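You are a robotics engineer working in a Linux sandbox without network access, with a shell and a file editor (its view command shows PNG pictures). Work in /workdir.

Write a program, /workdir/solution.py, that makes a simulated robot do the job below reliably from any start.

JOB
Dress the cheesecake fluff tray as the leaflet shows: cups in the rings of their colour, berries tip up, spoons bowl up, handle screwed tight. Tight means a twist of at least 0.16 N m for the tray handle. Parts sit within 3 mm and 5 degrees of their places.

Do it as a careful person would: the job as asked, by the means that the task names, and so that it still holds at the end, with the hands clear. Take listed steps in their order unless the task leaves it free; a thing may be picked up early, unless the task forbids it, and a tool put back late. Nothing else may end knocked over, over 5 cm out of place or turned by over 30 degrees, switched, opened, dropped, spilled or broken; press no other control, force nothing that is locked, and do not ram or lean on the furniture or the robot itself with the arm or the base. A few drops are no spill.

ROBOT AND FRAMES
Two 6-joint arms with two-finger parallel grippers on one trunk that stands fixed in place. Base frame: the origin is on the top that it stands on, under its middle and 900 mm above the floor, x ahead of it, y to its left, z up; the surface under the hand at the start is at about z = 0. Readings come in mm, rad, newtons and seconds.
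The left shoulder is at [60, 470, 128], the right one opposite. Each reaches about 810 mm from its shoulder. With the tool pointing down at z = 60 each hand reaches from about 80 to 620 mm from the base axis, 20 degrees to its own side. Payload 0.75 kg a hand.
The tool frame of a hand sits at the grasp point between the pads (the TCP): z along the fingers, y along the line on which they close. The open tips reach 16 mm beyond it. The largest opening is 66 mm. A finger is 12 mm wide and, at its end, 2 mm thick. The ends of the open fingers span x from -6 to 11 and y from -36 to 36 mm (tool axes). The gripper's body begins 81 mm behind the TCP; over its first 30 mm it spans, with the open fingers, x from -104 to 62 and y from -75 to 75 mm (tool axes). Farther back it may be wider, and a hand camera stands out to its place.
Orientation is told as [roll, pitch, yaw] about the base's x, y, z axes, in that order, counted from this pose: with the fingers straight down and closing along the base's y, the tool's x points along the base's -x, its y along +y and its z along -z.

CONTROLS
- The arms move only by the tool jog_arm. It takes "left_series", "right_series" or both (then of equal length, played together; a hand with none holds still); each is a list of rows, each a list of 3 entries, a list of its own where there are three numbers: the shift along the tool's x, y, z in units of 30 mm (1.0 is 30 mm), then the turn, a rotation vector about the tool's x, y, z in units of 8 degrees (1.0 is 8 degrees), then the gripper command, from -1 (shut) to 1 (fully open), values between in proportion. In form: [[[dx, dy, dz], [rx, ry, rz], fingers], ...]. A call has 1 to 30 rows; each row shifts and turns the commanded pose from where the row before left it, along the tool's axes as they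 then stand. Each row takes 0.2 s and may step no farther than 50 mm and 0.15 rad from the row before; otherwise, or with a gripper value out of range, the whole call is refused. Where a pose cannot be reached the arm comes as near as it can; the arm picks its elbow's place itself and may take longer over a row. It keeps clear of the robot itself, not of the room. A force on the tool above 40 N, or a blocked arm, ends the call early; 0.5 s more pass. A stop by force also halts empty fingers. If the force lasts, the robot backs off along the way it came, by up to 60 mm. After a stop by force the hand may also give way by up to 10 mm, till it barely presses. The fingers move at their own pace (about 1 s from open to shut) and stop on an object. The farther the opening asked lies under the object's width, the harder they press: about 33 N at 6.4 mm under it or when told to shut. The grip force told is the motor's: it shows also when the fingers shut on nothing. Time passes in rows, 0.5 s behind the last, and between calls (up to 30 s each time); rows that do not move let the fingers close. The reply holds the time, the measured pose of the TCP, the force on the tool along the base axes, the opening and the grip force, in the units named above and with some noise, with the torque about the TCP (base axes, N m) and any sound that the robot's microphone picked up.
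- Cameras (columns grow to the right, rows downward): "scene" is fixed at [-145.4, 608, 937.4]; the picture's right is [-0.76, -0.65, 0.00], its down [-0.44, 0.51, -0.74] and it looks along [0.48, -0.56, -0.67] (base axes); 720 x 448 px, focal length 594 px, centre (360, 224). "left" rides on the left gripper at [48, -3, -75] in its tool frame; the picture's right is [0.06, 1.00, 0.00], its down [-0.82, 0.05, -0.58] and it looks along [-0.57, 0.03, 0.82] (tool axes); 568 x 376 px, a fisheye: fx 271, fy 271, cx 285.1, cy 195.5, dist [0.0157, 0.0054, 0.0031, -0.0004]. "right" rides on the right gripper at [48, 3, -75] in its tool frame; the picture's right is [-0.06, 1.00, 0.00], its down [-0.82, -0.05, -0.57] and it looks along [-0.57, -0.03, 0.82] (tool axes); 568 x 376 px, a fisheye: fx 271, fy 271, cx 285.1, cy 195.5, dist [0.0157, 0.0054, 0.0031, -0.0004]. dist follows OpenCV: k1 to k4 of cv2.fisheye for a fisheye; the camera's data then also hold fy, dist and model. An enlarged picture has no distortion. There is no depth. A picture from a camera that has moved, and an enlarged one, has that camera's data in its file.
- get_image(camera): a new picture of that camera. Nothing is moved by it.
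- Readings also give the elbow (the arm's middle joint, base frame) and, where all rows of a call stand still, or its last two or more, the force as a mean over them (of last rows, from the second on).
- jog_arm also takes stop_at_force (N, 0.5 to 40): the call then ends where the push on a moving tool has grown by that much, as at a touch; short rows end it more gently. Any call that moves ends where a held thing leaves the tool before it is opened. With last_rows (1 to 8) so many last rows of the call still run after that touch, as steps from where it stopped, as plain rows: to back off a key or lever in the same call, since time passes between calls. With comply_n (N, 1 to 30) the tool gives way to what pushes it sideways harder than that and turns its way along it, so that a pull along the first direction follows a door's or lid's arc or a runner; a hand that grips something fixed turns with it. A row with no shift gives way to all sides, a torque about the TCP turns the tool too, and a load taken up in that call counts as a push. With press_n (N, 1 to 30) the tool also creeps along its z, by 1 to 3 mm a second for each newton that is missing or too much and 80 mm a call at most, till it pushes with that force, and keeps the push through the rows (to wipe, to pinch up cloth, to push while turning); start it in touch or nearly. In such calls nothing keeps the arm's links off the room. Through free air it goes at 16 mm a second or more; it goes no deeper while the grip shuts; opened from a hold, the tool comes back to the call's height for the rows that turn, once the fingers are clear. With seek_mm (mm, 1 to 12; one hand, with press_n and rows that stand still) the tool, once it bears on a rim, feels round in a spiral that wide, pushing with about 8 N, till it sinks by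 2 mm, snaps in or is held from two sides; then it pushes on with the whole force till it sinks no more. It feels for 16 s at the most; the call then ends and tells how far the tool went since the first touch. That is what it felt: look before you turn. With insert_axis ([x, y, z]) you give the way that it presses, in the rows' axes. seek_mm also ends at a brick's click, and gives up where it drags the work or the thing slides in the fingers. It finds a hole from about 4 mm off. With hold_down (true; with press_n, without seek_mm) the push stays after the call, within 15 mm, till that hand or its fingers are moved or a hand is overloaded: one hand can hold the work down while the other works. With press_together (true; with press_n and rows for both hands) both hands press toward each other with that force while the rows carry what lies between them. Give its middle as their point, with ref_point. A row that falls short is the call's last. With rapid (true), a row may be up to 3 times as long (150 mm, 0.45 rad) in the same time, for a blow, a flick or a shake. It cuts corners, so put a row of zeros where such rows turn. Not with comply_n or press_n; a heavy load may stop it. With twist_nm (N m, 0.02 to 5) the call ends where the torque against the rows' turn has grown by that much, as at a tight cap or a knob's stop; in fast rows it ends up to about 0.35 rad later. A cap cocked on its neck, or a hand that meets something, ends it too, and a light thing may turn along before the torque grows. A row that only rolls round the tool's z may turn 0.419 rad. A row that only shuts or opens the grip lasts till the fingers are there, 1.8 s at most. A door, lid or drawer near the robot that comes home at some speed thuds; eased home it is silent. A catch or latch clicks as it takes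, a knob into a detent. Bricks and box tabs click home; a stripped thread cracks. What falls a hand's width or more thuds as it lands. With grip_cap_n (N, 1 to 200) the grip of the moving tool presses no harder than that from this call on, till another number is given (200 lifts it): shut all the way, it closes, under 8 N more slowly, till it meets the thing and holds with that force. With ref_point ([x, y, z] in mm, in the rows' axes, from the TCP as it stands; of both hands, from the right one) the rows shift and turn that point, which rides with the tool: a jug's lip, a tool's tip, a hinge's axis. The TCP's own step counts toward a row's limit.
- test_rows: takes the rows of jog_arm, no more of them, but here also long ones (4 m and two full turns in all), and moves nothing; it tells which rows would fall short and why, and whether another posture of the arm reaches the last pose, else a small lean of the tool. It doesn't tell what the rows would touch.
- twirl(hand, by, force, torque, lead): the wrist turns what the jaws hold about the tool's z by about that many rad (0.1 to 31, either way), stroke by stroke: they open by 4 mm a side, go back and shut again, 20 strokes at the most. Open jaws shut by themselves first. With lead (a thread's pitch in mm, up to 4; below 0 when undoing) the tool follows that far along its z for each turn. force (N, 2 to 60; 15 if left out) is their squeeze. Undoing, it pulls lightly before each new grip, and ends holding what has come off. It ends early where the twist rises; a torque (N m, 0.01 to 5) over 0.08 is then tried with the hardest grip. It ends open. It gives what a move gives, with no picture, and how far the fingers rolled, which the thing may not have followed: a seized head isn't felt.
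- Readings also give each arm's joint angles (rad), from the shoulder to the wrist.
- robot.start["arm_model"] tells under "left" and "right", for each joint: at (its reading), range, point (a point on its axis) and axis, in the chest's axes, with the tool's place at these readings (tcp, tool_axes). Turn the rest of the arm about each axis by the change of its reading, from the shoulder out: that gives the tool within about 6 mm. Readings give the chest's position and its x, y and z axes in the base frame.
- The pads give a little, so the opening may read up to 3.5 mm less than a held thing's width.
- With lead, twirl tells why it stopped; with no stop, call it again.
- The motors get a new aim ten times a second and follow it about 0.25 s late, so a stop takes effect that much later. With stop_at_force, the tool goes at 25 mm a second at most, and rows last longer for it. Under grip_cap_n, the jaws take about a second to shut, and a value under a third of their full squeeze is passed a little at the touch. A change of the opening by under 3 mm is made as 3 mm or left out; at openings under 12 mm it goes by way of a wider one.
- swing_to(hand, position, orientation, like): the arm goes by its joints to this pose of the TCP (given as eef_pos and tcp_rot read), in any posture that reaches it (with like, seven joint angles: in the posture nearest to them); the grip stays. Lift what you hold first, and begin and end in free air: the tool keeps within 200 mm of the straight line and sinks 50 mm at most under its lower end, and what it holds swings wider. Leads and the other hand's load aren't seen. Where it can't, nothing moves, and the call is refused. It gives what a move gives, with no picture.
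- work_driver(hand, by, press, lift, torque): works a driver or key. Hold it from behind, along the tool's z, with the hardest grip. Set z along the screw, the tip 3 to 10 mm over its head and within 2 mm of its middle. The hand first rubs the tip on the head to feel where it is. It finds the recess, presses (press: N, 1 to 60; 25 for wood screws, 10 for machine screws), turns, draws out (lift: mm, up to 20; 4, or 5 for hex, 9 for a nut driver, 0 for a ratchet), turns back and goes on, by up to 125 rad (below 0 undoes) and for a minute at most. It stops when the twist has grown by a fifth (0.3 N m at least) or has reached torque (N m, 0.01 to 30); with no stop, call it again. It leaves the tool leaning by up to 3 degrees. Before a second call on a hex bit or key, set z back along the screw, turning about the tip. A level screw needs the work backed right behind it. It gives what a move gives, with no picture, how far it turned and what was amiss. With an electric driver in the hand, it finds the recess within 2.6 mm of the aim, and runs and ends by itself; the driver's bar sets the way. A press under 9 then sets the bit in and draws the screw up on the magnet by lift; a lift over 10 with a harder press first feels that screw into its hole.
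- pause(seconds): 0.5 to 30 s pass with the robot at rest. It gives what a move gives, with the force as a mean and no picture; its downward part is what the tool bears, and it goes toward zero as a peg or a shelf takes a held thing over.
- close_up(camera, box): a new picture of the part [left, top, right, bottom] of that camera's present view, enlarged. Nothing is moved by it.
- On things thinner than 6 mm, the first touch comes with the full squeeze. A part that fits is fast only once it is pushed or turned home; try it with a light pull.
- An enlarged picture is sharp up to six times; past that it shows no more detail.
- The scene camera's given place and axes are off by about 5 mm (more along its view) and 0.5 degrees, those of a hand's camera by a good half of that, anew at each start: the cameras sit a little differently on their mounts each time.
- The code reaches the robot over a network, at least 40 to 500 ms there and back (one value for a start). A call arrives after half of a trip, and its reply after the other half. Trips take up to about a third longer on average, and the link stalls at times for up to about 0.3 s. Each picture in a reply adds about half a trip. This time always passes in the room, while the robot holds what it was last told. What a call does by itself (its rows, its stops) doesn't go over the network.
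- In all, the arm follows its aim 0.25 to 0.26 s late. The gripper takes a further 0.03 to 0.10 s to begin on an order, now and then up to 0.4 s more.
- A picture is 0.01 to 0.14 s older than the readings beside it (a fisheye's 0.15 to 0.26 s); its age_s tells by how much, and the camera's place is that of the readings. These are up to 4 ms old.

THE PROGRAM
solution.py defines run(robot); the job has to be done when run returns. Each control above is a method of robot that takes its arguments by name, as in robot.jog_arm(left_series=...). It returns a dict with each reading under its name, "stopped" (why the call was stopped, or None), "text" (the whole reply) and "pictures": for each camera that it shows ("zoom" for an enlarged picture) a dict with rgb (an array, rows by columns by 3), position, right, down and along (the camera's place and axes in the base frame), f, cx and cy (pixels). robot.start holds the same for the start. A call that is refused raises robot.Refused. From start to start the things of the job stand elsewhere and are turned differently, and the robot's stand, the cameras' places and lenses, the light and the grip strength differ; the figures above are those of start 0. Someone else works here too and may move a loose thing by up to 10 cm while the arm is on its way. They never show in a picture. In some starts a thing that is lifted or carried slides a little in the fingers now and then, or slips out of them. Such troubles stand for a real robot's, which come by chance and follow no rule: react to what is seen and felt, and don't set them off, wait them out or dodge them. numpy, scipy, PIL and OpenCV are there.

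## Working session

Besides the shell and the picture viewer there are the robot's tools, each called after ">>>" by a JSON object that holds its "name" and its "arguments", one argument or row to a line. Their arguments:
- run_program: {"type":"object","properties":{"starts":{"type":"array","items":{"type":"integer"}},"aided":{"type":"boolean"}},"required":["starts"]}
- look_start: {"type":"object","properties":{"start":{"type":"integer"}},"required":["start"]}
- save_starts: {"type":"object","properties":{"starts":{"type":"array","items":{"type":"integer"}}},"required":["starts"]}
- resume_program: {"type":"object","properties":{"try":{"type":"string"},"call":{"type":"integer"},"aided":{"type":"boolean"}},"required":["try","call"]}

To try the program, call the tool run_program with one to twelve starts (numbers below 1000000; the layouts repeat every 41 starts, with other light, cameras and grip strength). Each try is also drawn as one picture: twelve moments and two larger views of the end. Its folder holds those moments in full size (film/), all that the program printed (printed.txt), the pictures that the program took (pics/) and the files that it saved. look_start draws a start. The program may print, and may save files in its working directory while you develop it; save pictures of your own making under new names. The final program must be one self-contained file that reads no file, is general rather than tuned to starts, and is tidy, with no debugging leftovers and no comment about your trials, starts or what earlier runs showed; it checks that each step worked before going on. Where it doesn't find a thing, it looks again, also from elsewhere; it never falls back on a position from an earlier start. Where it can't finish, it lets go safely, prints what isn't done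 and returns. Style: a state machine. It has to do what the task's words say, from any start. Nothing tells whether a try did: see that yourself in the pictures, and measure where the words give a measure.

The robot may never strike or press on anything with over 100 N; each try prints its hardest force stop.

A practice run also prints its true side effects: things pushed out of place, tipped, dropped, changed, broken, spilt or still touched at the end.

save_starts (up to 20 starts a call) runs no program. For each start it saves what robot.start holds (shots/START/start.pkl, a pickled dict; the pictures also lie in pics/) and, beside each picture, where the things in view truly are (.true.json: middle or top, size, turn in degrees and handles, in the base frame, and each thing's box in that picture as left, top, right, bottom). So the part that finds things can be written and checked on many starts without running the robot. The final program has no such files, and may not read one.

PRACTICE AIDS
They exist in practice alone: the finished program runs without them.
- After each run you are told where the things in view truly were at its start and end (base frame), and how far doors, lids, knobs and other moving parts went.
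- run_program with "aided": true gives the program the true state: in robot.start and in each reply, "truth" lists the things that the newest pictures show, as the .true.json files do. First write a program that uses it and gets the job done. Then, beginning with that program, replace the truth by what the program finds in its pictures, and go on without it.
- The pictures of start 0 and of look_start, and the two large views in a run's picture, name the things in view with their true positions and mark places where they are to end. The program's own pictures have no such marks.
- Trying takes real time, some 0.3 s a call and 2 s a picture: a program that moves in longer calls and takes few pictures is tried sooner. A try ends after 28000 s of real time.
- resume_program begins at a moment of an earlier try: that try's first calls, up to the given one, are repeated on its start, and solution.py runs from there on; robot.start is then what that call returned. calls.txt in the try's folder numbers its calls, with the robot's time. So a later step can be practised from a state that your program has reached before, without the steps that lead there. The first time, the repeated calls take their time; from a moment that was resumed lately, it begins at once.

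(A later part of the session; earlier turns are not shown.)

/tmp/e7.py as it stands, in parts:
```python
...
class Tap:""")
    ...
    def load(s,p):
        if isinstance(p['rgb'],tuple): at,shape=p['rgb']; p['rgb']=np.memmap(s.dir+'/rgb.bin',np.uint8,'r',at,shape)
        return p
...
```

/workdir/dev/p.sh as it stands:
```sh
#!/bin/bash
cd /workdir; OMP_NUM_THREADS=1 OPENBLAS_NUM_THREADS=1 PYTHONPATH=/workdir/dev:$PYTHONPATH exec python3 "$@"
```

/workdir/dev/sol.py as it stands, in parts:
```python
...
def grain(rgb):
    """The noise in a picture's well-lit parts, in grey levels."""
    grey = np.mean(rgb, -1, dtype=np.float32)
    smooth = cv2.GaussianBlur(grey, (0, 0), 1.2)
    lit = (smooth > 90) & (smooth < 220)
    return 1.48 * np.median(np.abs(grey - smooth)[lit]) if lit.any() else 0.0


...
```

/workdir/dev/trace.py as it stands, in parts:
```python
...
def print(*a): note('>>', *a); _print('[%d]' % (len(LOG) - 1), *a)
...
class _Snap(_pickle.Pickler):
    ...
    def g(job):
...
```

```bash
cd /workdir; cat > dev/env.py <<'E'
import glob; from snap import *
def stats(st):
    o=[]
    for side in('left','right'):
        rgb=np.asarray(st['pictures'][side]['rgb'],np.float32); g=rgb.mean(-1); h,w=g.shape
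        mid=rgb[:int(h*.5),int(w*.2):int(w*.8)].reshape(-1,3); wood=mid[(mid[:,0]>mid[:,2]*1.2)&(mid[:,0]>mid[:,1]*1.0)&(mid[:,0]<mid[:,1]*1.5)&(mid.mean(1)>60)]
        m=np.median(wood,0) if len(wood)>200 else np.ones(3)*np.nan
        gx=np.hypot(*np.gradient(cv2.GaussianBlur(g,(0,0),.5))); g2=np.hypot(*np.gradient(cv2.GaussianBlur(g,(0,0),2))); k=g2>np.percentile(g2,98)
        o+=[np.percentile(mid.mean(1),85),100*np.mean(mid.min(1)>240),100*np.log(m[0]/m[1]),100*np.log(m[1]/m[2]),grain(rgb),10*np.median(gx[k]/g2[k])]
    return np.array(o)
A={}
for d in sorted(glob.glob('runs/02[6-9]_*')+glob.glob('runs/03*_*')):
    try: r=Run(os.path.basename(d)); A[int(d.split('start')[1])]=stats(r.log[0]['reply'])
    except Exception as e: pass
B={int(d.split('/')[1]):stats(pickle.load(open(d+'/start.pkl','rb'))) for d in glob.glob('shots/2[0-9][0-9]')}
a=np.array(list(A.values())); lo,hi=np.nanmin(a,0),np.nanmax(a,0); print(len(a),'bright sat rg gb grain sharp x2'); print(lo); print(hi); print('176',A[176])
sd=np.nanstd(a,0); q1,q2=np.nanpercentile(a,3,0),np.nanpercentile(a,97,0)
R=sorted(((np.nanmax(np.maximum(q1-v,v-q2)/sd),s,int(np.nanargmax(np.maximum(q1-v,v-q2)/sd))) for s,v in B.items()),reverse=True)
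for x,s,k in R[:18]: print(s,'%.1f'%x,k,B[s])
E
bash dev/p.sh dev/env.py
```

```text
58 bright sat rg gb grain sharp x2
[ 85.3   0.   15.8  24.4   1.   16.5 121.    0.   15.7  23.6   1.1  16.5]
[230.    5.6  30.   41.4   2.8  21.5 225.    1.5  30.2  43.8   3.   21.2]
176 [223.    0.7  20.7  38.    1.3  18.5 197.3   0.   20.6  33.2   2.2  18.6]
235 2.4 7 [205.3   1.6  18.6  26.6   1.3  16.9 235.    1.8  11.6  27.1   2.2  16.5]
206 1.5 2 [104.7   0.   14.6  25.1   2.8  20.2 178.3   0.   18.2  28.6   1.7  18.5]
218 1.5 2 [200.3   1.8  14.8  27.3   1.4  16.2 160.3   0.   27.4  37.8   2.1  19.6]
228 1.3 8 [178.7   0.5  26.2  36.5   1.   16.4 162.3   0.   33.9  26.1   1.5  20. ]
269 1.2 1 [237.3   6.5  27.   31.    1.3  16.6 187.7   0.   25.6  37.4   1.2  17.9]
248 1.2 6 [124.3   0.   23.6  34.8   2.2  19.  116.    0.   30.5  39.6   1.7  19.4]
263 1.2 3 [175.7   1.3  19.   21.1   1.7  17.  159.7   0.   13.6  23.4   1.2  17.8]
267 1.2 2 [224.    2.4  15.7  29.7   2.6  19.3 211.7   0.2  15.5  33.    1.3  17.7]
247 1.1 2 [190.3   0.9  15.9  28.8   2.9  18.2 162.3   0.   23.5  32.7   2.4  18.3]
268 1.0 10 [140.3   0.   27.4  37.9   2.5  18.4 179.7   0.   16.8  31.8   3.3  18.7]
227 0.8 8 [162.3   0.2  26.8  36.7   1.6  17.1 126.7   0.   32.3  42.    1.6  17.8]
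234 0.8 6 [177.3   1.3  19.3  29.2   2.6  17.6 125.    0.   18.5  31.6   1.2  20. ]
266 0.7 10 [218.3   2.9  20.4  28.4   1.4  18.3 165.7   0.   20.9  35.2   3.2  19.7]
229 0.7 6 [145.    0.9  26.5  36.1   2.7  18.7 127.3   0.   26.6  41.4   2.9  19.4]
273 0.6 2 [213.7   2.6  17.2  26.8   1.5  18.9 151.    0.   21.   33.4   2.8  18.9]
232 0.6 5 [194.3   0.   19.8  23.9   1.2  16.3 190.3   0.4  22.9  32.4   1.7  17.5]
271 0.6 5 [156.7   0.9  23.5  32.6   2.2  16.4 184.3   0.   21.5  32.9   2.8  19. ]
252 0.5 2 [196.3   2.   17.4  25.    1.5  17.2 192.    0.1  21.9  28.    1.9  20.2]
```

```bash
cd /workdir && ls && ls runs | tail -5 && wc -l src/* && tail -5 solution.py && bash dev/p.sh dev/lint.py | tail
```

```text
data
dev
pics
runs
shots
solution.py
src
src_022
src_023
src_024
src_026
src_026b
src_027
src_028
src_031
src_033
start0
033_start179
033_start182
033_start187
033_start192
033_start56
   130 src/10_geometry.py
   141 src/20_view.py
   320 src/30_arm.py
   117 src/40_tray.py
   318 src/45_shapes.py
   248 src/47_scan.py
   174 src/50_room.py
   383 src/60_parts.py
   872 src/70_job.py
  2703 total
    except BaseException: print(_tb.format_exc()[-1500:])
    _pickle.dump((LOG, FITS, SNAPS), open('log.pkl', 'wb'))
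    W = {}
    for e in LOG: W.setdefault(e['name'], []).append(e['t1'] - e['t0'])
    print('wall %d cpu %d' % (_time.time() - T0, _time.process_time()), {k: (len(v), round(sum(v))) for k, v in W.items()})
undefined set()
unused [] []
attrs? set()
long []
```

>>> {"name": "run_program", "arguments": {
  "starts": [176,235,206,218,228,269,248,263,267,247,268,227],
  "aided": true
}}

```text
start 176: the program ran to its end; ended at 1351 s after 885 calls; force stops 0; side effects: none; picture: runs/037_start176/film.png
truly, at the start (base frame, mm): round serving tray middle [325.0, -10.0, 87.0], turned -90.0 degrees; vanilla fluff cup middle [430.0, 310.0, 98.0], turned -90.0 degrees; strawberry fluff cup middle [335.0, 205.0, 98.0], turned -90.0 degrees; cocoa fluff cup middle [240.0, 310.0, 98.0], turned -90.0 degrees; vanilla fluff cup middle [240.0, 205.0, 98.0], turned -90.0 degrees; strawberry fluff cup middle [335.0, 310.0, 98.0], turned -90.0 degrees; cocoa fluff cup middle [430.0, 205.0, 98.0], turned -90.0 degrees; tasting spoon middle [435.0, -228.0, 116.0], turned -90.0 degrees; tasting spoon middle [435.0, -262.0, 116.0], turned -90.0 degrees; tasting spoon middle [435.0, -296.0, 116.0], turned -90.0 degrees; tasting spoon middle [435.0, -330.0, 116.0], turned -90.0 degrees; tasting spoon middle [435.0, -364.0, 116.0], turned -90.0 degrees; garnish berry middle [345.0, -210.0, 81.0], turned -90.0 degrees; garnish berry middle [346.0, -272.0, 81.0], turned -20.0 degrees; garnish berry middle [345.0, -333.0, 81.0], turned 50.0 degrees; garnish berry middle [282.0, -210.0, 81.0], turned 120.0 degrees
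truly, at the end (base frame, mm): round serving tray middle [325.0, -8.0, 87.0], turned -90.0 degrees; vanilla fluff cup middle [325.0, 72.0, 107.0], turned -141.0 degrees; strawberry fluff cup middle [256.0, 33.0, 107.0], turned -120.0 degrees; cocoa fluff cup middle [256.0, -49.0, 107.0], turned -114.0 degrees; vanilla fluff cup middle [325.0, -89.0, 107.0], turned -100.0 degrees; strawberry fluff cup middle [394.0, -48.0, 107.0], turned -129.0 degrees; cocoa fluff cup middle [394.0, 32.0, 107.0], turned -100.0 degrees; tasting spoon middle [273.0, -96.0, 134.0], turned -91.0 degrees; tasting spoon middle [378.0, -96.0, 134.0], turned -92.0 degrees; tasting spoon middle [221.0, -6.0, 134.0], turned -90.0 degrees; tasting spoon middle [429.0, -6.0, 134.0], turned -91.0 degrees; tasting spoon middle [273.0, 84.0, 134.0], turned -91.0 degrees; tasting spoon middle [377.0, 83.0, 134.0], turned -86.0 degrees; garnish berry middle [324.0, -88.0, 150.0], turned -122.0 degrees; garnish berry middle [255.0, -47.0, 150.0], turned 35.0 degrees; garnish berry middle [256.0, 34.0, 150.0], turned 70.0 degrees
[607] The berry sits 2.4 mm off.
[609] The berry sits 1.9 mm off.
[612] The berry sits 2.5 mm off.
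[885] The tray is dressed.
[885] wall 2543 cpu 278 {'start': (1, 0), 'jog_arm': (507, 1320), 'get_image': (231, 373), 'close_up': (147, 257)}

start 235: the program ran to its end; ended at 1562 s after 955 calls; force stops 0; side effects: none; picture: runs/037_start235/film.png
truly, at the start (base frame, mm): round serving tray middle [325.0, -10.0, 87.0], turned -90.0 degrees; vanilla fluff cup middle [430.0, 310.0, 98.0], turned -90.0 degrees; strawberry fluff cup middle [335.0, 205.0, 98.0], turned -90.0 degrees; cocoa fluff cup middle [240.0, 310.0, 98.0], turned -90.0 degrees; vanilla fluff cup middle [240.0, 205.0, 98.0], turned -90.0 degrees; strawberry fluff cup middle [335.0, 310.0, 98.0], turned -90.0 degrees; cocoa fluff cup middle [430.0, 205.0, 98.0], turned -90.0 degrees; tasting spoon middle [435.0, -194.0, 116.0], turned -90.0 degrees; tasting spoon middle [435.0, -228.0, 116.0], turned -90.0 degrees; tasting spoon middle [435.0, -262.0, 116.0], turned -90.0 degrees; tasting spoon middle [435.0, -296.0, 116.0], turned -90.0 degrees; tasting spoon middle [435.0, -330.0, 116.0], turned -90.0 degrees; tasting spoon middle [435.0, -364.0, 116.0], turned -90.0 degrees; garnish berry middle [345.0, -210.0, 81.0], turned -90.0 degrees; garnish berry middle [346.0, -272.0, 81.0], turned -20.0 degrees; garnish berry middle [345.0, -333.0, 81.0], turned 50.0 degrees
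truly, at the end (base frame, mm): round serving tray middle [325.0, -11.0, 87.0], turned -90.0 degrees; vanilla fluff cup middle [325.0, 69.0, 107.0], turned -147.0 degrees; strawberry fluff cup middle [255.0, 30.0, 107.0], turned -120.0 degrees; cocoa fluff cup middle [255.0, -50.0, 107.0], turned -111.0 degrees; vanilla fluff cup middle [325.0, -91.0, 107.0], turned -99.0 degrees; strawberry fluff cup middle [394.0, -52.0, 107.0], turned -131.0 degrees; cocoa fluff cup middle [394.0, 29.0, 107.0], turned -101.0 degrees; tasting spoon middle [272.0, -99.0, 134.0], turned -90.0 degrees; tasting spoon middle [376.0, -103.0, 134.0], turned -90.0 degrees; tasting spoon middle [221.0, -8.0, 134.0], turned -91.0 degrees; tasting spoon middle [429.0, -10.0, 134.0], turned -91.0 degrees; tasting spoon middle [274.0, 81.0, 134.0], turned -92.0 degrees; tasting spoon middle [377.0, 81.0, 134.0], turned -90.0 degrees; garnish berry middle [324.0, -90.0, 150.0], turned -123.0 degrees; garnish berry middle [255.0, -50.0, 150.0], turned 38.0 degrees; garnish berry middle [255.0, 29.0, 150.0], turned 74.0 degrees
[597] The berry sits 2.9 mm off.
[599] The berry sits 2.4 mm off.
[601] The berry sits 1.7 mm off.
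[604] The berry sits 1.6 mm off.
[608] The berry sits 3.7 mm off.
[706] The berry sits 2.1 mm off.
[955] The tray is dressed.
[955] wall 2635 cpu 236 {'start': (1, 0), 'jog_arm': (560, 1489), 'get_image': (224, 375), 'close_up': (171, 316)}

start 206: the program ran to its end; ended at 1618 s after 1132 calls; force stops 0; side effects: none; picture: runs/037_start206/film.png
truly, at the start (base frame, mm): round serving tray middle [325.0, -10.0, 87.0], turned -90.0 degrees; vanilla fluff cup middle [430.0, 310.0, 98.0], turned -90.0 degrees; strawberry fluff cup middle [335.0, 205.0, 98.0], turned -90.0 degrees; cocoa fluff cup middle [240.0, 310.0, 98.0], turned -90.0 degrees; vanilla fluff cup middle [240.0, 205.0, 98.0], turned -90.0 degrees; strawberry fluff cup middle [335.0, 310.0, 98.0], turned -90.0 degrees; cocoa fluff cup middle [430.0, 205.0, 98.0], turned -90.0 degrees; tasting spoon middle [435.0, -194.0, 116.0], turned -90.0 degrees; tasting spoon middle [435.0, -228.0, 116.0], turned -90.0 degrees; tasting spoon middle [435.0, -262.0, 116.0], turned -90.0 degrees; tasting spoon middle [435.0, -296.0, 116.0], turned -90.0 degrees; tasting spoon middle [435.0, -330.0, 116.0], turned -90.0 degrees; tasting spoon middle [435.0, -364.0, 116.0], turned -90.0 degrees; garnish berry middle [345.0, -211.0, 81.0], turned -90.0 degrees; garnish berry middle [345.0, -272.0, 81.0], turned -20.0 degrees; garnish berry middle [345.0, -334.0, 81.0], turned 50.0 degrees
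truly, at the end (base frame, mm): round serving tray middle [325.0, -11.0, 87.0], turned -90.0 degrees; vanilla fluff cup middle [326.0, 69.0, 107.0], turned -145.0 degrees; strawberry fluff cup middle [256.0, 29.0, 107.0], turned -120.0 degrees; cocoa fluff cup middle [255.0, -50.0, 107.0], turned -110.0 degrees; vanilla fluff cup middle [326.0, -91.0, 107.0], turned -100.0 degrees; strawberry fluff cup middle [394.0, -50.0, 107.0], turned -130.0 degrees; cocoa fluff cup middle [395.0, 28.0, 107.0], turned -103.0 degrees; tasting spoon middle [273.0, -99.0, 134.0], turned -90.0 degrees; tasting spoon middle [377.0, -99.0, 134.0], turned -91.0 degrees; tasting spoon middle [221.0, -9.0, 134.0], turned -90.0 degrees; tasting spoon middle [429.0, -9.0, 134.0], turned -91.0 degrees; tasting spoon middle [273.0, 82.0, 134.0], turned -90.0 degrees; tasting spoon middle [377.0, 82.0, 134.0], turned -90.0 degrees; garnish berry middle [326.0, -92.0, 150.0], turned 172.0 degrees; garnish berry middle [255.0, -49.0, 150.0], turned 50.0 degrees; garnish berry middle [257.0, 29.0, 150.0], turned 69.0 degrees
[685] The berry is not where it should be.
[708] In grip: the right arm was stopped in row 4 (right hand): the held thing left the tool; the commanded pose is now the measured one.
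[795] The berry sits 2.3 mm off.
[799] The berry sits 2.9 mm off.
[803] The berry sits 2.3 mm off.
[806] The berry sits 1.9 mm off.
[809] The berry sits 1.7 mm off.
[1132] The tray is dressed.
[1132] wall 2813 cpu 231 {'start': (1, 0), 'jog_arm': (667, 1562), 'get_image': (273, 432), 'close_up': (192, 317)}

start 218: the program ran to its end; ended at 1490 s after 836 calls; force stops 0; side effects: none; picture: runs/037_start218/film.png
truly, at the start (base frame, mm): round serving tray middle [325.0, 40.0, 87.0], turned -90.0 degrees; vanilla fluff cup middle [430.0, 360.0, 98.0], turned -90.0 degrees; strawberry fluff cup middle [335.0, 255.0, 98.0], turned -90.0 degrees; cocoa fluff cup middle [240.0, 360.0, 98.0], turned -90.0 degrees; vanilla fluff cup middle [240.0, 255.0, 98.0], turned -90.0 degrees; strawberry fluff cup middle [335.0, 360.0, 98.0], turned -90.0 degrees; cocoa fluff cup middle [430.0, 255.0, 98.0], turned -90.0 degrees; tasting spoon middle [435.0, -144.0, 116.0], turned -90.0 degrees; tasting spoon middle [435.0, -178.0, 116.0], turned -90.0 degrees; tasting spoon middle [435.0, -212.0, 116.0], turned -90.0 degrees; tasting spoon middle [435.0, -246.0, 116.0], turned -90.0 degrees; tasting spoon middle [435.0, -280.0, 116.0], turned -90.0 degrees; tasting spoon middle [435.0, -314.0, 116.0], turned -90.0 degrees; garnish berry middle [345.0, -161.0, 81.0], turned -90.0 degrees; garnish berry middle [346.0, -222.0, 81.0], turned -20.0 degrees; garnish berry middle [345.0, -284.0, 81.0], turned 50.0 degrees
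truly, at the end (base frame, mm): round serving tray middle [325.0, 41.0, 87.0], turned -90.0 degrees; vanilla fluff cup middle [326.0, 120.0, 107.0], turned -120.0 degrees; strawberry fluff cup middle [256.0, 80.0, 107.0], turned -100.0 degrees; cocoa fluff cup middle [395.0, 81.0, 107.0], turned -100.0 degrees; vanilla fluff cup middle [325.0, -38.0, 107.0], turned -90.0 degrees; strawberry fluff cup middle [395.0, 1.0, 107.0], turned -120.0 degrees; cocoa fluff cup middle [256.0, 1.0, 107.0], turned -130.0 degrees; tasting spoon middle [273.0, -47.0, 134.0], turned -90.0 degrees; tasting spoon middle [377.0, -47.0, 134.0], turned -91.0 degrees; tasting spoon middle [221.0, 40.0, 134.0], turned -91.0 degrees; tasting spoon middle [429.0, 43.0, 134.0], turned -90.0 degrees; tasting spoon middle [273.0, 133.0, 134.0], turned -91.0 degrees; tasting spoon middle [377.0, 132.0, 134.0], turned -90.0 degrees; garnish berry middle [325.0, -37.0, 150.0], turned -130.0 degrees; garnish berry middle [396.0, 2.0, 150.0], turned 0.0 degrees; garnish berry middle [256.0, 80.0, 150.0], turned 70.0 degrees
[314] The spoon sits 2.3 mm off.
[427] In lower: the berry does not go into its seat.
[595] The berry sits 1.9 mm off.
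[604] The berry sits 1.6 mm off.
[836] The tray is dressed.
[836] wall 2496 cpu 215 {'start': (1, 0), 'jog_arm': (488, 1349), 'get_image': (194, 348), 'close_up': (154, 303)}

start 228: the program ran to its end; ended at 97 s after 32 calls; force stops 0; side effects: none; picture: runs/037_start228/film.png
truly, at the start (base frame, mm): round serving tray middle [325.0, -10.0, 87.0], turned -90.0 degrees; vanilla fluff cup middle [430.0, 310.0, 98.0], turned -90.0 degrees; strawberry fluff cup middle [335.0, 205.0, 98.0], turned -90.0 degrees; cocoa fluff cup middle [240.0, 310.0, 98.0], turned -90.0 degrees; vanilla fluff cup middle [240.0, 205.0, 98.0], turned -90.0 degrees; strawberry fluff cup middle [335.0, 310.0, 98.0], turned -90.0 degrees; cocoa fluff cup middle [430.0, 205.0, 98.0], turned -90.0 degrees; tasting spoon middle [435.0, -194.0, 116.0], turned -90.0 degrees; tasting spoon middle [435.0, -228.0, 116.0], turned -90.0 degrees; tasting spoon middle [435.0, -262.0, 116.0], turned -90.0 degrees; tasting spoon middle [435.0, -296.0, 116.0], turned -90.0 degrees; tasting spoon middle [435.0, -330.0, 116.0], turned -90.0 degrees; tasting spoon middle [435.0, -364.0, 116.0], turned -90.0 degrees; garnish berry middle [345.0, -211.0, 81.0], turned -90.0 degrees; garnish berry middle [345.0, -272.0, 81.0], turned -20.0 degrees; garnish berry middle [345.0, -334.0, 81.0], turned 50.0 degrees
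truly, at the end (base frame, mm): round serving tray middle [325.0, -10.0, 87.0], turned -90.0 degrees; vanilla fluff cup middle [430.0, 310.0, 98.0], turned -90.0 degrees; strawberry fluff cup middle [335.0, 205.0, 98.0], turned -90.0 degrees; cocoa fluff cup middle [240.0, 310.0, 98.0], turned -90.0 degrees; vanilla fluff cup middle [240.0, 205.0, 98.0], turned -90.0 degrees; strawberry fluff cup middle [335.0, 310.0, 98.0], turned -90.0 degrees; cocoa fluff cup middle [430.0, 205.0, 98.0], turned -90.0 degrees; tasting spoon middle [435.0, -194.0, 116.0], turned -90.0 degrees; tasting spoon middle [435.0, -228.0, 116.0], turned -90.0 degrees; tasting spoon middle [435.0, -262.0, 116.0], turned -90.0 degrees; tasting spoon middle [435.0, -296.0, 116.0], turned -90.0 degrees; tasting spoon middle [435.0, -330.0, 116.0], turned -90.0 degrees; tasting spoon middle [435.0, -364.0, 116.0], turned -90.0 degrees; garnish berry middle [345.0, -211.0, 81.0], turned -90.0 degrees; garnish berry middle [345.0, -272.0, 81.0], turned -20.0 degrees; garnish berry middle [345.0, -334.0, 81.0], turned 50.0 degrees
[32] In survey: the left camera saw too little of the tray.
[32] In survey: no clear way for the left hand.
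[32] In survey: no clear way for the left hand.
[32] Not done: anything.
[32] wall 143 cpu 32 {'start': (1, 0), 'jog_arm': (18, 72), 'get_image': (14, 36)}

start 269: the program ran to its end; ended at 2154 s after 1448 calls; force stops 0; side effects: none; picture: runs/037_start269/film.png
truly, at the start (base frame, mm): round serving tray middle [325.0, -10.0, 87.0], turned -90.0 degrees; vanilla fluff cup middle [430.0, 310.0, 98.0], turned -90.0 degrees; strawberry fluff cup middle [335.0, 205.0, 98.0], turned -90.0 degrees; cocoa fluff cup middle [240.0, 310.0, 98.0], turned -90.0 degrees; vanilla fluff cup middle [240.0, 205.0, 98.0], turned -90.0 degrees; strawberry fluff cup middle [335.0, 310.0, 98.0], turned -90.0 degrees; cocoa fluff cup middle [430.0, 205.0, 98.0], turned -90.0 degrees; tasting spoon middle [435.0, -194.0, 116.0], turned -90.0 degrees; tasting spoon middle [435.0, -228.0, 116.0], turned -90.0 degrees; tasting spoon middle [435.0, -262.0, 116.0], turned -90.0 degrees; tasting spoon middle [435.0, -296.0, 116.0], turned -90.0 degrees; tasting spoon middle [435.0, -330.0, 116.0], turned -90.0 degrees; tasting spoon middle [435.0, -364.0, 116.0], turned -90.0 degrees; garnish berry middle [345.0, -211.0, 81.0], turned -90.0 degrees; garnish berry middle [345.0, -272.0, 81.0], turned -20.0 degrees; garnish berry middle [345.0, -334.0, 81.0], turned 50.0 degrees
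truly, at the end (base frame, mm): round serving tray middle [326.0, -8.0, 87.0], turned -90.0 degrees; vanilla fluff cup middle [325.0, 72.0, 107.0], turned -141.0 degrees; strawberry fluff cup middle [258.0, 32.0, 107.0], turned -120.0 degrees; cocoa fluff cup middle [257.0, -49.0, 107.0], turned -110.0 degrees; vanilla fluff cup middle [326.0, -89.0, 107.0], turned -97.0 degrees; strawberry fluff cup middle [396.0, -49.0, 107.0], turned -130.0 degrees; cocoa fluff cup middle [394.0, 32.0, 107.0], turned -101.0 degrees; tasting spoon middle [274.0, -96.0, 134.0], turned -91.0 degrees; tasting spoon middle [378.0, -99.0, 134.0], turned -92.0 degrees; tasting spoon middle [222.0, -10.0, 134.0], turned -92.0 degrees; tasting spoon middle [431.0, -8.0, 134.0], turned -93.0 degrees; tasting spoon middle [274.0, 84.0, 134.0], turned -92.0 degrees; tasting spoon middle [378.0, 84.0, 134.0], turned -92.0 degrees; garnish berry middle [325.0, -89.0, 150.0], turned -120.0 degrees; garnish berry middle [256.0, -48.0, 150.0], turned 52.0 degrees; garnish berry middle [258.0, 33.0, 150.0], turned 71.0 degrees
[237] In lower: the spoon does not go into its seat.
[254] In lower: the spoon does not go into its seat.
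[312] The spoon sits 2.8 mm off.
[462] The spoon sits 2.5 mm off.
[732] The berry sits 1.7 mm off.
[734] The berry sits 4.4 mm off.
[739] The berry is not where it should be.
[841] The berry sits 2.8 mm off.
[856] In carry: the left arm was stopped in row 1 (left hand): the held thing left the tool; the commanded pose is now the measured one.
[971] The berry sits 3.7 mm off.
[1040] The berry sits 2.3 mm off.
[1102] The berry is not where it should be.
[1349] The spoon sits 5.4 mm off.
[1448] The tray is dressed.
[1448] wall 3505 cpu 353 {'start': (1, 0), 'jog_arm': (828, 1936), 'get_image': (286, 414), 'close_up': (334, 509)}

start 248: the program ran to its end; ended at 1469 s after 1053 calls; force stops 0; side effects: none; picture: runs/037_start248/film.png
truly, at the start (base frame, mm): round serving tray middle [325.0, 40.0, 87.0], turned -90.0 degrees; vanilla fluff cup middle [430.0, 360.0, 98.0], turned -90.0 degrees; strawberry fluff cup middle [335.0, 255.0, 98.0], turned -90.0 degrees; cocoa fluff cup middle [240.0, 360.0, 98.0], turned -90.0 degrees; vanilla fluff cup middle [240.0, 255.0, 98.0], turned -90.0 degrees; strawberry fluff cup middle [335.0, 360.0, 98.0], turned -90.0 degrees; cocoa fluff cup middle [430.0, 255.0, 98.0], turned -90.0 degrees; tasting spoon middle [435.0, -178.0, 116.0], turned -90.0 degrees; tasting spoon middle [435.0, -212.0, 116.0], turned -90.0 degrees; tasting spoon middle [435.0, -246.0, 116.0], turned -90.0 degrees; tasting spoon middle [435.0, -280.0, 116.0], turned -90.0 degrees; tasting spoon middle [435.0, -314.0, 116.0], turned -90.0 degrees; garnish berry middle [345.0, -161.0, 81.0], turned -90.0 degrees; garnish berry middle [346.0, -222.0, 81.0], turned -20.0 degrees; garnish berry middle [345.0, -284.0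, 81.0], turned 50.0 degrees; garnish berry middle [282.0, -160.0, 81.0], turned 120.0 degrees
truly, at the end (base frame, mm): round serving tray middle [325.0, 42.0, 87.0], turned -90.0 degrees; vanilla fluff cup middle [325.0, 121.0, 107.0], turned -111.0 degrees; strawberry fluff cup middle [256.0, 82.0, 107.0], turned -100.0 degrees; cocoa fluff cup middle [394.0, 81.0, 107.0], turned -110.0 degrees; vanilla fluff cup middle [325.0, -38.0, 107.0], turned -87.0 degrees; strawberry fluff cup middle [394.0, 1.0, 107.0], turned -120.0 degrees; cocoa fluff cup middle [256.0, 1.0, 107.0], turned -131.0 degrees; tasting spoon middle [272.0, -48.0, 134.0], turned -92.0 degrees; tasting spoon middle [375.0, -48.0, 134.0], turned -91.0 degrees; tasting spoon middle [220.0, 43.0, 134.0], turned -90.0 degrees; tasting spoon middle [429.0, 44.0, 134.0], turned -90.0 degrees; tasting spoon middle [273.0, 134.0, 134.0], turned -89.0 degrees; tasting spoon middle [377.0, 134.0, 134.0], turned -92.0 degrees; garnish berry middle [325.0, -38.0, 150.0], turned -131.0 degrees; garnish berry middle [394.0, 1.0, 150.0], turned 0.0 degrees; garnish berry middle [256.0, 82.0, 150.0], turned 70.0 degrees
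[188] The cup is not where it should be.
[437] The spoon sits 5.9 mm off.
[695] The berry sits 2.5 mm off.
[698] The berry sits 2.6 mm off.
[706] The berry sits 2.3 mm off.
[709] The berry sits 3.9 mm off.
[1053] The tray is dressed.
[1053] wall 2629 cpu 226 {'start': (1, 0), 'jog_arm': (589, 1387), 'get_image': (286, 456), 'close_up': (178, 315)}

start 263: the program ran to its end; ended at 2191 s after 1293 calls; force stops 0; side effects: none; picture: runs/037_start263/film.png
truly, at the start (base frame, mm): round serving tray middle [325.0, -10.0, 87.0], turned -90.0 degrees; vanilla fluff cup middle [430.0, 310.0, 98.0], turned -90.0 degrees; strawberry fluff cup middle [335.0, 205.0, 98.0], turned -90.0 degrees; cocoa fluff cup middle [240.0, 310.0, 98.0], turned -90.0 degrees; vanilla fluff cup middle [240.0, 205.0, 98.0], turned -90.0 degrees; strawberry fluff cup middle [335.0, 310.0, 98.0], turned -90.0 degrees; cocoa fluff cup middle [430.0, 205.0, 98.0], turned -90.0 degrees; tasting spoon middle [435.0, -194.0, 116.0], turned -90.0 degrees; tasting spoon middle [435.0, -228.0, 116.0], turned -90.0 degrees; tasting spoon middle [435.0, -262.0, 116.0], turned -90.0 degrees; tasting spoon middle [435.0, -296.0, 116.0], turned -90.0 degrees; tasting spoon middle [435.0, -330.0, 116.0], turned -90.0 degrees; tasting spoon middle [435.0, -364.0, 116.0], turned -90.0 degrees; garnish berry middle [345.0, -211.0, 81.0], turned -90.0 degrees; garnish berry middle [345.0, -272.0, 81.0], turned -20.0 degrees; garnish berry middle [345.0, -334.0, 81.0], turned 50.0 degrees
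truly, at the end (base frame, mm): round serving tray middle [326.0, -9.0, 87.0], turned -90.0 degrees; vanilla fluff cup middle [326.0, 72.0, 107.0], turned -140.0 degrees; strawberry fluff cup middle [257.0, 32.0, 107.0], turned -120.0 degrees; cocoa fluff cup middle [256.0, -47.0, 107.0], turned -111.0 degrees; vanilla fluff cup middle [326.0, -88.0, 107.0], turned -91.0 degrees; strawberry fluff cup middle [396.0, -49.0, 107.0], turned -130.0 degrees; cocoa fluff cup middle [395.0, 32.0, 107.0], turned -100.0 degrees; tasting spoon middle [274.0, -98.0, 134.0], turned -91.0 degrees; tasting spoon middle [378.0, -97.0, 134.0], turned -92.0 degrees; tasting spoon middle [222.0, -10.0, 134.0], turned -90.0 degrees; tasting spoon middle [431.0, -9.0, 134.0], turned -91.0 degrees; tasting spoon middle [275.0, 84.0, 134.0], turned -91.0 degrees; tasting spoon middle [379.0, 83.0, 134.0], turned -91.0 degrees; garnish berry middle [327.0, -87.0, 150.0], turned -122.0 degrees; garnish berry middle [256.0, -47.0, 150.0], turned 49.0 degrees; garnish berry middle [257.0, 32.0, 150.0], turned 70.0 degrees
[151] The cup is not where it should be.
[328] The spoon sits 3.2 mm off.
[364] The spoon sits 3.3 mm off.
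[436] The spoon sits 4.1 mm off.
[514] The spoon sits 3.4 mm off.
[839] The berry sits 1.9 mm off.
[843] The berry sits 2.7 mm off.
[846] The berry sits 2.5 mm off.
[850] The berry sits 2.9 mm off.
[1100] The spoon sits 0.5 mm off.
[1100] The spoon sits 6.2 mm off.
[1147] The spoon sits 3.2 mm off.
[1183] The spoon sits 5.2 mm off.
[1293] The tray is dressed.
[1293] wall 3503 cpu 415 {'start': (1, 0), 'jog_arm': (760, 1878), 'get_image': (270, 437), 'close_up': (263, 455)}

start 267: the program ran to its end; ended at 2736 s after 1583 calls; force stops 0; side effects: none; picture: runs/037_start267/film.png
truly, at the start (base frame, mm): round serving tray middle [325.0, 40.0, 87.0], turned -90.0 degrees; vanilla fluff cup middle [430.0, 360.0, 98.0], turned -90.0 degrees; strawberry fluff cup middle [335.0, 255.0, 98.0], turned -90.0 degrees; cocoa fluff cup middle [240.0, 360.0, 98.0], turned -90.0 degrees; vanilla fluff cup middle [240.0, 255.0, 98.0], turned -90.0 degrees; strawberry fluff cup middle [335.0, 360.0, 98.0], turned -90.0 degrees; cocoa fluff cup middle [430.0, 255.0, 98.0], turned -90.0 degrees; tasting spoon middle [435.0, -144.0, 116.0], turned -90.0 degrees; tasting spoon middle [435.0, -178.0, 116.0], turned -90.0 degrees; tasting spoon middle [435.0, -212.0, 116.0], turned -90.0 degrees; tasting spoon middle [435.0, -246.0, 116.0], turned -90.0 degrees; tasting spoon middle [435.0, -280.0, 116.0], turned -90.0 degrees; tasting spoon middle [435.0, -314.0, 116.0], turned -90.0 degrees; garnish berry middle [345.0, -161.0, 81.0], turned -90.0 degrees; garnish berry middle [346.0, -222.0, 81.0], turned -20.0 degrees; garnish berry middle [345.0, -284.0, 81.0], turned 50.0 degrees
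truly, at the end (base frame, mm): round serving tray middle [325.0, 41.0, 87.0], turned -90.0 degrees; vanilla fluff cup middle [325.0, 120.0, 107.0], turned -124.0 degrees; strawberry fluff cup middle [256.0, 81.0, 107.0], turned -100.0 degrees; cocoa fluff cup middle [395.0, 80.0, 107.0], turned -110.0 degrees; vanilla fluff cup middle [325.0, -40.0, 107.0], turned -90.0 degrees; strawberry fluff cup middle [395.0, 0.0, 107.0], turned -120.0 degrees; cocoa fluff cup middle [255.0, 2.0, 107.0], turned -130.0 degrees; tasting spoon middle [273.0, -47.0, 134.0], turned -92.0 degrees; tasting spoon middle [377.0, -50.0, 134.0], turned -90.0 degrees; tasting spoon middle [222.0, 43.0, 134.0], turned -92.0 degrees; tasting spoon middle [430.0, 43.0, 134.0], turned -91.0 degrees; tasting spoon middle [273.0, 133.0, 134.0], turned -90.0 degrees; tasting spoon middle [378.0, 129.0, 134.0], turned -93.0 degrees; garnish berry middle [324.0, -40.0, 150.0], turned -129.0 degrees; garnish berry middle [396.0, 0.0, 150.0], turned 0.0 degrees; garnish berry middle [255.0, 80.0, 150.0], turned 70.0 degrees
[320] In lower: the spoon does not go into its seat.
[333] In lower: the spoon does not go into its seat.
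[360] The spoon sits 3.1 mm off.
[394] In lower: the spoon does not go into its seat.
[464] The spoon sits 4.2 mm off.
[544] The spoon sits 5.9 mm off.
[589] The spoon sits 5.7 mm off.
[744] The spoon sits 3.6 mm off.
[779] The spoon sits 2.9 mm off.
[1035] The berry sits 2.5 mm off.
[1037] The berry sits 1.8 mm off.
[1043] The berry sits 2.0 mm off.
[1046] The berry sits 2.8 mm off.
[1162] The berry sits 1.9 mm off.
[1216] The spoon sits 0.2 mm off.
[1269] In lower: the spoon does not go into its seat.
[1292] In lower: the spoon does not go into its seat.
[1317] In lower: the spoon does not go into its seat.
[1583] The tray is dressed.
[1583] wall 4130 cpu 356 {'start': (1, 0), 'jog_arm': (796, 2076), 'get_image': (419, 724), 'close_up': (368, 698)}

start 247: the program ran to its end; ended at 1390 s after 1078 calls; force stops 0; side effects: none; picture: runs/037_start247/film.png
truly, at the start (base frame, mm): round serving tray middle [325.0, -10.0, 87.0], turned -90.0 degrees; vanilla fluff cup middle [430.0, 310.0, 98.0], turned -90.0 degrees; strawberry fluff cup middle [335.0, 205.0, 98.0], turned -90.0 degrees; cocoa fluff cup middle [240.0, 310.0, 98.0], turned -90.0 degrees; vanilla fluff cup middle [240.0, 205.0, 98.0], turned -90.0 degrees; strawberry fluff cup middle [335.0, 310.0, 98.0], turned -90.0 degrees; cocoa fluff cup middle [430.0, 205.0, 98.0], turned -90.0 degrees; tasting spoon middle [435.0, -194.0, 116.0], turned -90.0 degrees; tasting spoon middle [435.0, -228.0, 116.0], turned -90.0 degrees; tasting spoon middle [435.0, -262.0, 116.0], turned -90.0 degrees; tasting spoon middle [435.0, -296.0, 116.0], turned -90.0 degrees; tasting spoon middle [435.0, -330.0, 116.0], turned -90.0 degrees; tasting spoon middle [435.0, -364.0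, 116.0], turned -90.0 degrees; garnish berry middle [345.0, -210.0, 81.0], turned -90.0 degrees; garnish berry middle [346.0, -272.0, 81.0], turned -20.0 degrees; garnish berry middle [345.0, -333.0, 81.0], turned 50.0 degrees
truly, at the end (base frame, mm): round serving tray middle [326.0, -9.0, 87.0], turned -90.0 degrees; vanilla fluff cup middle [326.0, 70.0, 107.0], turned -140.0 degrees; strawberry fluff cup middle [257.0, 31.0, 107.0], turned -121.0 degrees; cocoa fluff cup middle [257.0, -50.0, 107.0], turned -110.0 degrees; vanilla fluff cup middle [325.0, -89.0, 107.0], turned -91.0 degrees; strawberry fluff cup middle [394.0, -48.0, 107.0], turned -130.0 degrees; cocoa fluff cup middle [394.0, 30.0, 107.0], turned -101.0 degrees; tasting spoon middle [274.0, -97.0, 134.0], turned -90.0 degrees; tasting spoon middle [378.0, -97.0, 134.0], turned -90.0 degrees; tasting spoon middle [222.0, -7.0, 134.0], turned -90.0 degrees; tasting spoon middle [430.0, -7.0, 134.0], turned -91.0 degrees; tasting spoon middle [274.0, 83.0, 134.0], turned -90.0 degrees; tasting spoon middle [378.0, 83.0, 134.0], turned -90.0 degrees; garnish berry middle [326.0, -90.0, 150.0], turned -120.0 degrees; garnish berry middle [257.0, -48.0, 150.0], turned 41.0 degrees; garnish berry middle [257.0, 31.0, 150.0], turned 70.0 degrees
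[152] In lower: the cup does not go into its seat.
[163] In lower: the cup does not go into its seat.
[742] The berry sits 2.2 mm off.
[748] The berry sits 1.8 mm off.
[754] The berry sits 2.5 mm off.
[1078] The tray is dressed.
[1078] wall 2629 cpu 220 {'start': (1, 0), 'jog_arm': (546, 1304), 'get_image': (345, 529), 'close_up': (187, 321)}

start 268: the program ran to its end; ended at 1885 s after 1430 calls; force stops 0; side effects: none; picture: runs/037_start268/film.png
truly, at the start (base frame, mm): round serving tray middle [325.0, -10.0, 87.0], turned -90.0 degrees; vanilla fluff cup middle [430.0, 310.0, 98.0], turned -90.0 degrees; strawberry fluff cup middle [335.0, 205.0, 98.0], turned -90.0 degrees; cocoa fluff cup middle [240.0, 310.0, 98.0], turned -90.0 degrees; vanilla fluff cup middle [240.0, 205.0, 98.0], turned -90.0 degrees; strawberry fluff cup middle [335.0, 310.0, 98.0], turned -90.0 degrees; cocoa fluff cup middle [430.0, 205.0, 98.0], turned -90.0 degrees; tasting spoon middle [435.0, -194.0, 116.0], turned -90.0 degrees; tasting spoon middle [435.0, -228.0, 116.0], turned -90.0 degrees; tasting spoon middle [435.0, -262.0, 116.0], turned -90.0 degrees; tasting spoon middle [435.0, -296.0, 116.0], turned -90.0 degrees; tasting spoon middle [435.0, -330.0, 116.0], turned -90.0 degrees; tasting spoon middle [435.0, -364.0, 116.0], turned -90.0 degrees; garnish berry middle [345.0, -211.0, 81.0], turned -90.0 degrees; garnish berry middle [345.0, -272.0, 81.0], turned -20.0 degrees; garnish berry middle [345.0, -334.0, 81.0], turned 50.0 degrees
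truly, at the end (base frame, mm): round serving tray middle [323.0, -10.0, 87.0], turned -90.0 degrees; vanilla fluff cup middle [324.0, 70.0, 107.0], turned -140.0 degrees; strawberry fluff cup middle [254.0, 31.0, 107.0], turned -120.0 degrees; cocoa fluff cup middle [254.0, -50.0, 107.0], turned -110.0 degrees; vanilla fluff cup middle [323.0, -91.0, 107.0], turned -101.0 degrees; strawberry fluff cup middle [392.0, -50.0, 107.0], turned -131.0 degrees; cocoa fluff cup middle [393.0, 29.0, 107.0], turned -101.0 degrees; tasting spoon middle [271.0, -97.0, 134.0], turned -91.0 degrees; tasting spoon middle [376.0, -100.0, 134.0], turned -92.0 degrees; tasting spoon middle [220.0, -7.0, 134.0], turned -92.0 degrees; tasting spoon middle [427.0, -13.0, 134.0], turned -92.0 degrees; tasting spoon middle [272.0, 82.0, 134.0], turned -91.0 degrees; tasting spoon middle [376.0, 82.0, 134.0], turned -91.0 degrees; garnish berry middle [323.0, -91.0, 150.0], turned -121.0 degrees; garnish berry middle [253.0, -50.0, 150.0], turned 49.0 degrees; garnish berry middle [253.0, 31.0, 150.0], turned 69.0 degrees
[453] The spoon sits 3.5 mm off.
[611] The spoon sits 4.6 mm off.
[1004] The berry sits 2.0 mm off.
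[1007] The berry sits 1.9 mm off.
[1010] The berry sits 3.6 mm off.
[1012] The berry sits 2.2 mm off.
[1014] The berry sits 2.2 mm off.
[1430] The tray is dressed.
[1430] wall 3316 cpu 229 {'start': (1, 0), 'jog_arm': (667, 1560), 'get_image': (446, 736), 'close_up': (317, 560)}

start 227: the program ran to its end; ended at 1473 s after 959 calls; force stops 0; side effects: none; picture: runs/037_start227/film.png
truly, at the start (base frame, mm): round serving tray middle [325.0, -10.0, 87.0], turned -90.0 degrees; vanilla fluff cup middle [430.0, 310.0, 98.0], turned -90.0 degrees; strawberry fluff cup middle [335.0, 205.0, 98.0], turned -90.0 degrees; cocoa fluff cup middle [240.0, 310.0, 98.0], turned -90.0 degrees; vanilla fluff cup middle [240.0, 205.0, 98.0], turned -90.0 degrees; strawberry fluff cup middle [335.0, 310.0, 98.0], turned -90.0 degrees; cocoa fluff cup middle [430.0, 205.0, 98.0], turned -90.0 degrees; tasting spoon middle [435.0, -194.0, 116.0], turned -90.0 degrees; tasting spoon middle [435.0, -228.0, 116.0], turned -90.0 degrees; tasting spoon middle [435.0, -262.0, 116.0], turned -90.0 degrees; tasting spoon middle [435.0, -296.0, 116.0], turned -90.0 degrees; tasting spoon middle [435.0, -330.0, 116.0], turned -90.0 degrees; tasting spoon middle [435.0, -364.0, 116.0], turned -90.0 degrees; garnish berry middle [345.0, -211.0, 81.0], turned -90.0 degrees; garnish berry middle [345.0, -272.0, 81.0], turned -20.0 degrees; garnish berry middle [345.0, -334.0, 81.0], turned 50.0 degrees
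truly, at the end (base frame, mm): round serving tray middle [325.0, -9.0, 87.0], turned -90.0 degrees; vanilla fluff cup middle [326.0, 70.0, 107.0], turned -141.0 degrees; strawberry fluff cup middle [256.0, 32.0, 107.0], turned -121.0 degrees; cocoa fluff cup middle [255.0, -48.0, 107.0], turned -111.0 degrees; vanilla fluff cup middle [325.0, -90.0, 107.0], turned -90.0 degrees; strawberry fluff cup middle [394.0, -49.0, 107.0], turned -131.0 degrees; cocoa fluff cup middle [394.0, 31.0, 107.0], turned -100.0 degrees; tasting spoon middle [273.0, -101.0, 134.0], turned -90.0 degrees; tasting spoon middle [377.0, -97.0, 134.0], turned -91.0 degrees; tasting spoon middle [223.0, -9.0, 134.0], turned -91.0 degrees; tasting spoon middle [274.0, 83.0, 134.0], turned -91.0 degrees; tasting spoon middle [429.0, -7.0, 134.0], turned -91.0 degrees; tasting spoon middle [378.0, 83.0, 134.0], turned -91.0 degrees; garnish berry middle [324.0, -90.0, 150.0], turned -121.0 degrees; garnish berry middle [256.0, -48.0, 150.0], turned 48.0 degrees; garnish berry middle [256.0, 31.0, 150.0], turned 70.0 degrees
[353] The spoon sits 2.9 mm off.
[652] The berry sits 2.5 mm off.
[867] The spoon sits 3.6 mm off.
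[959] The tray is dressed.
[959] wall 2520 cpu 227 {'start': (1, 0), 'jog_arm': (597, 1426), 'get_image': (177, 290), 'close_up': (185, 325)}
```

```bash
cd /workdir && cat runs/037_start228/notes.txt | head -60; ls runs/037_start228/pics | head -40; cat dev/raw.py; bash dev/p.sh dev/endstat.py 037 | tail -20
```

```text
0 survey   
32 >> In survey: the left camera saw too little of the tray.
32 recover   
32 survey   
32 >> In survey: no clear way for the left hand.
32 recover   
32 survey   
32 >> In survey: no clear way for the left hand.
32 recover   
32 finish   @143
32 >> Not done: anything.
32 >> wall 143 cpu 32 {'start': (1, 0), 'jog_arm': (18, 72), 'get_image': (14, 36)}
000_left.json
000_left.png
000_right.json
000_right.png
000_scene.json
000_scene.png
004_right.json
004_right.png
008_left.json
008_left.png
012_right.json
012_right.png
015_right.json
015_right.png
018_right.json
018_right.png
021_right.json
021_right.png
024_right.json
024_right.png
027_right.json
027_right.png
030_right.json
030_right.png
033_right.json
033_right.png
036_right.json
036_right.png
039_right.json
039_right.png
043_left.json
043_left.png
046_left.json
046_left.png
import sys; from snap import *
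r=Run(sys.argv[1]); ims=[]
for n in [int(x) for x in sys.argv[2:]]:
    p=r.load(list(r.log[n]['reply']['pictures'].values())[0]); im=np.ascontiguousarray(p['rgb'][...,::-1]); cv2.putText(im,str(n),(5,35),0,1,(0,255,255),2); ims.append(im)
montage(ims,4,w=360,labels=['']*len(ims))
037_start176 tray [325.0, -8.0, 87.0] -90.0 last 886 884
  cup(+0,+1) be(+0,+2|0) 2.0/1.0;  cup(+0,-1) be(-1,+1|0) 1.2/2.2;  cup(+0,-1) be(-1,+0|0) 1.0/1.4;
 sp(+0,+1|0,-86) sp(+0,+2|3,-91) sp(+0,+2|4,-90) sp(+0,+2|4,-91) sp(+1,+2|2,-92) sp(+0,+2|2,-91)
037_start206 tray [325.0, -11.0, 87.0] -90.0 last 1133 1131
  cup(+0,-0) be(+1,-0|0) 1.3/1.0;  cup(-1,+1) be(-1,+2|0) 2.1/1.0;  cup(+1,+0) be(+1,-1|0) 1.4/1.0;
 sp(+0,+3|4,-90) sp(+0,+3|4,-90) sp(+0,+2|2,-90) sp(+0,+2|2,-90) sp(+0,+2|4,-91) sp(+0,+2|3,-91)
037_start218 tray [325.0, 41.0, 87.0] -90.0 last 837 835
  cup(+0,-1) be(+0,-1|0) 1.0/0.0;  cup(+0,+1) be(+0,+2|0) 2.0/1.0;  cup(+1,+0) be(+2,+1|0) 2.0/1.4;
 sp(+0,+1|2,-90) sp(+0,+2|4,-91) sp(+0,-1|0,-91) sp(+0,+2|3,-90) sp(+0,+2|3,-91) sp(+0,+2|4,-90)
037_start227 tray [325.0, -9.0, 87.0] -90.0 last 960 958
  cup(+0,+1) be(+0,-0|0) 0.3/1.0;  cup(-1,+1) be(+0,+1|0) 1.0/1.0;  cup(+0,-1) be(-1,-1|0) 1.4/1.0;
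 sp(+1,+2|3,-91) sp(+1,+2|3,-91) sp(+2,+0|0,-91) sp(+0,-2|3,-90) sp(+0,+2|3,-91) sp(+0,+2|4,-91)Traceback (most recent call last):
  File "/workdir/dev/endstat.py", line 22, in <module>
    job=R.job(R.snaps[-1][0]); Tb=job.table.tray
                                  ^^^^^^^^^^^^^^
AttributeError: 'NoneType' object has no attribute 'tray'
```

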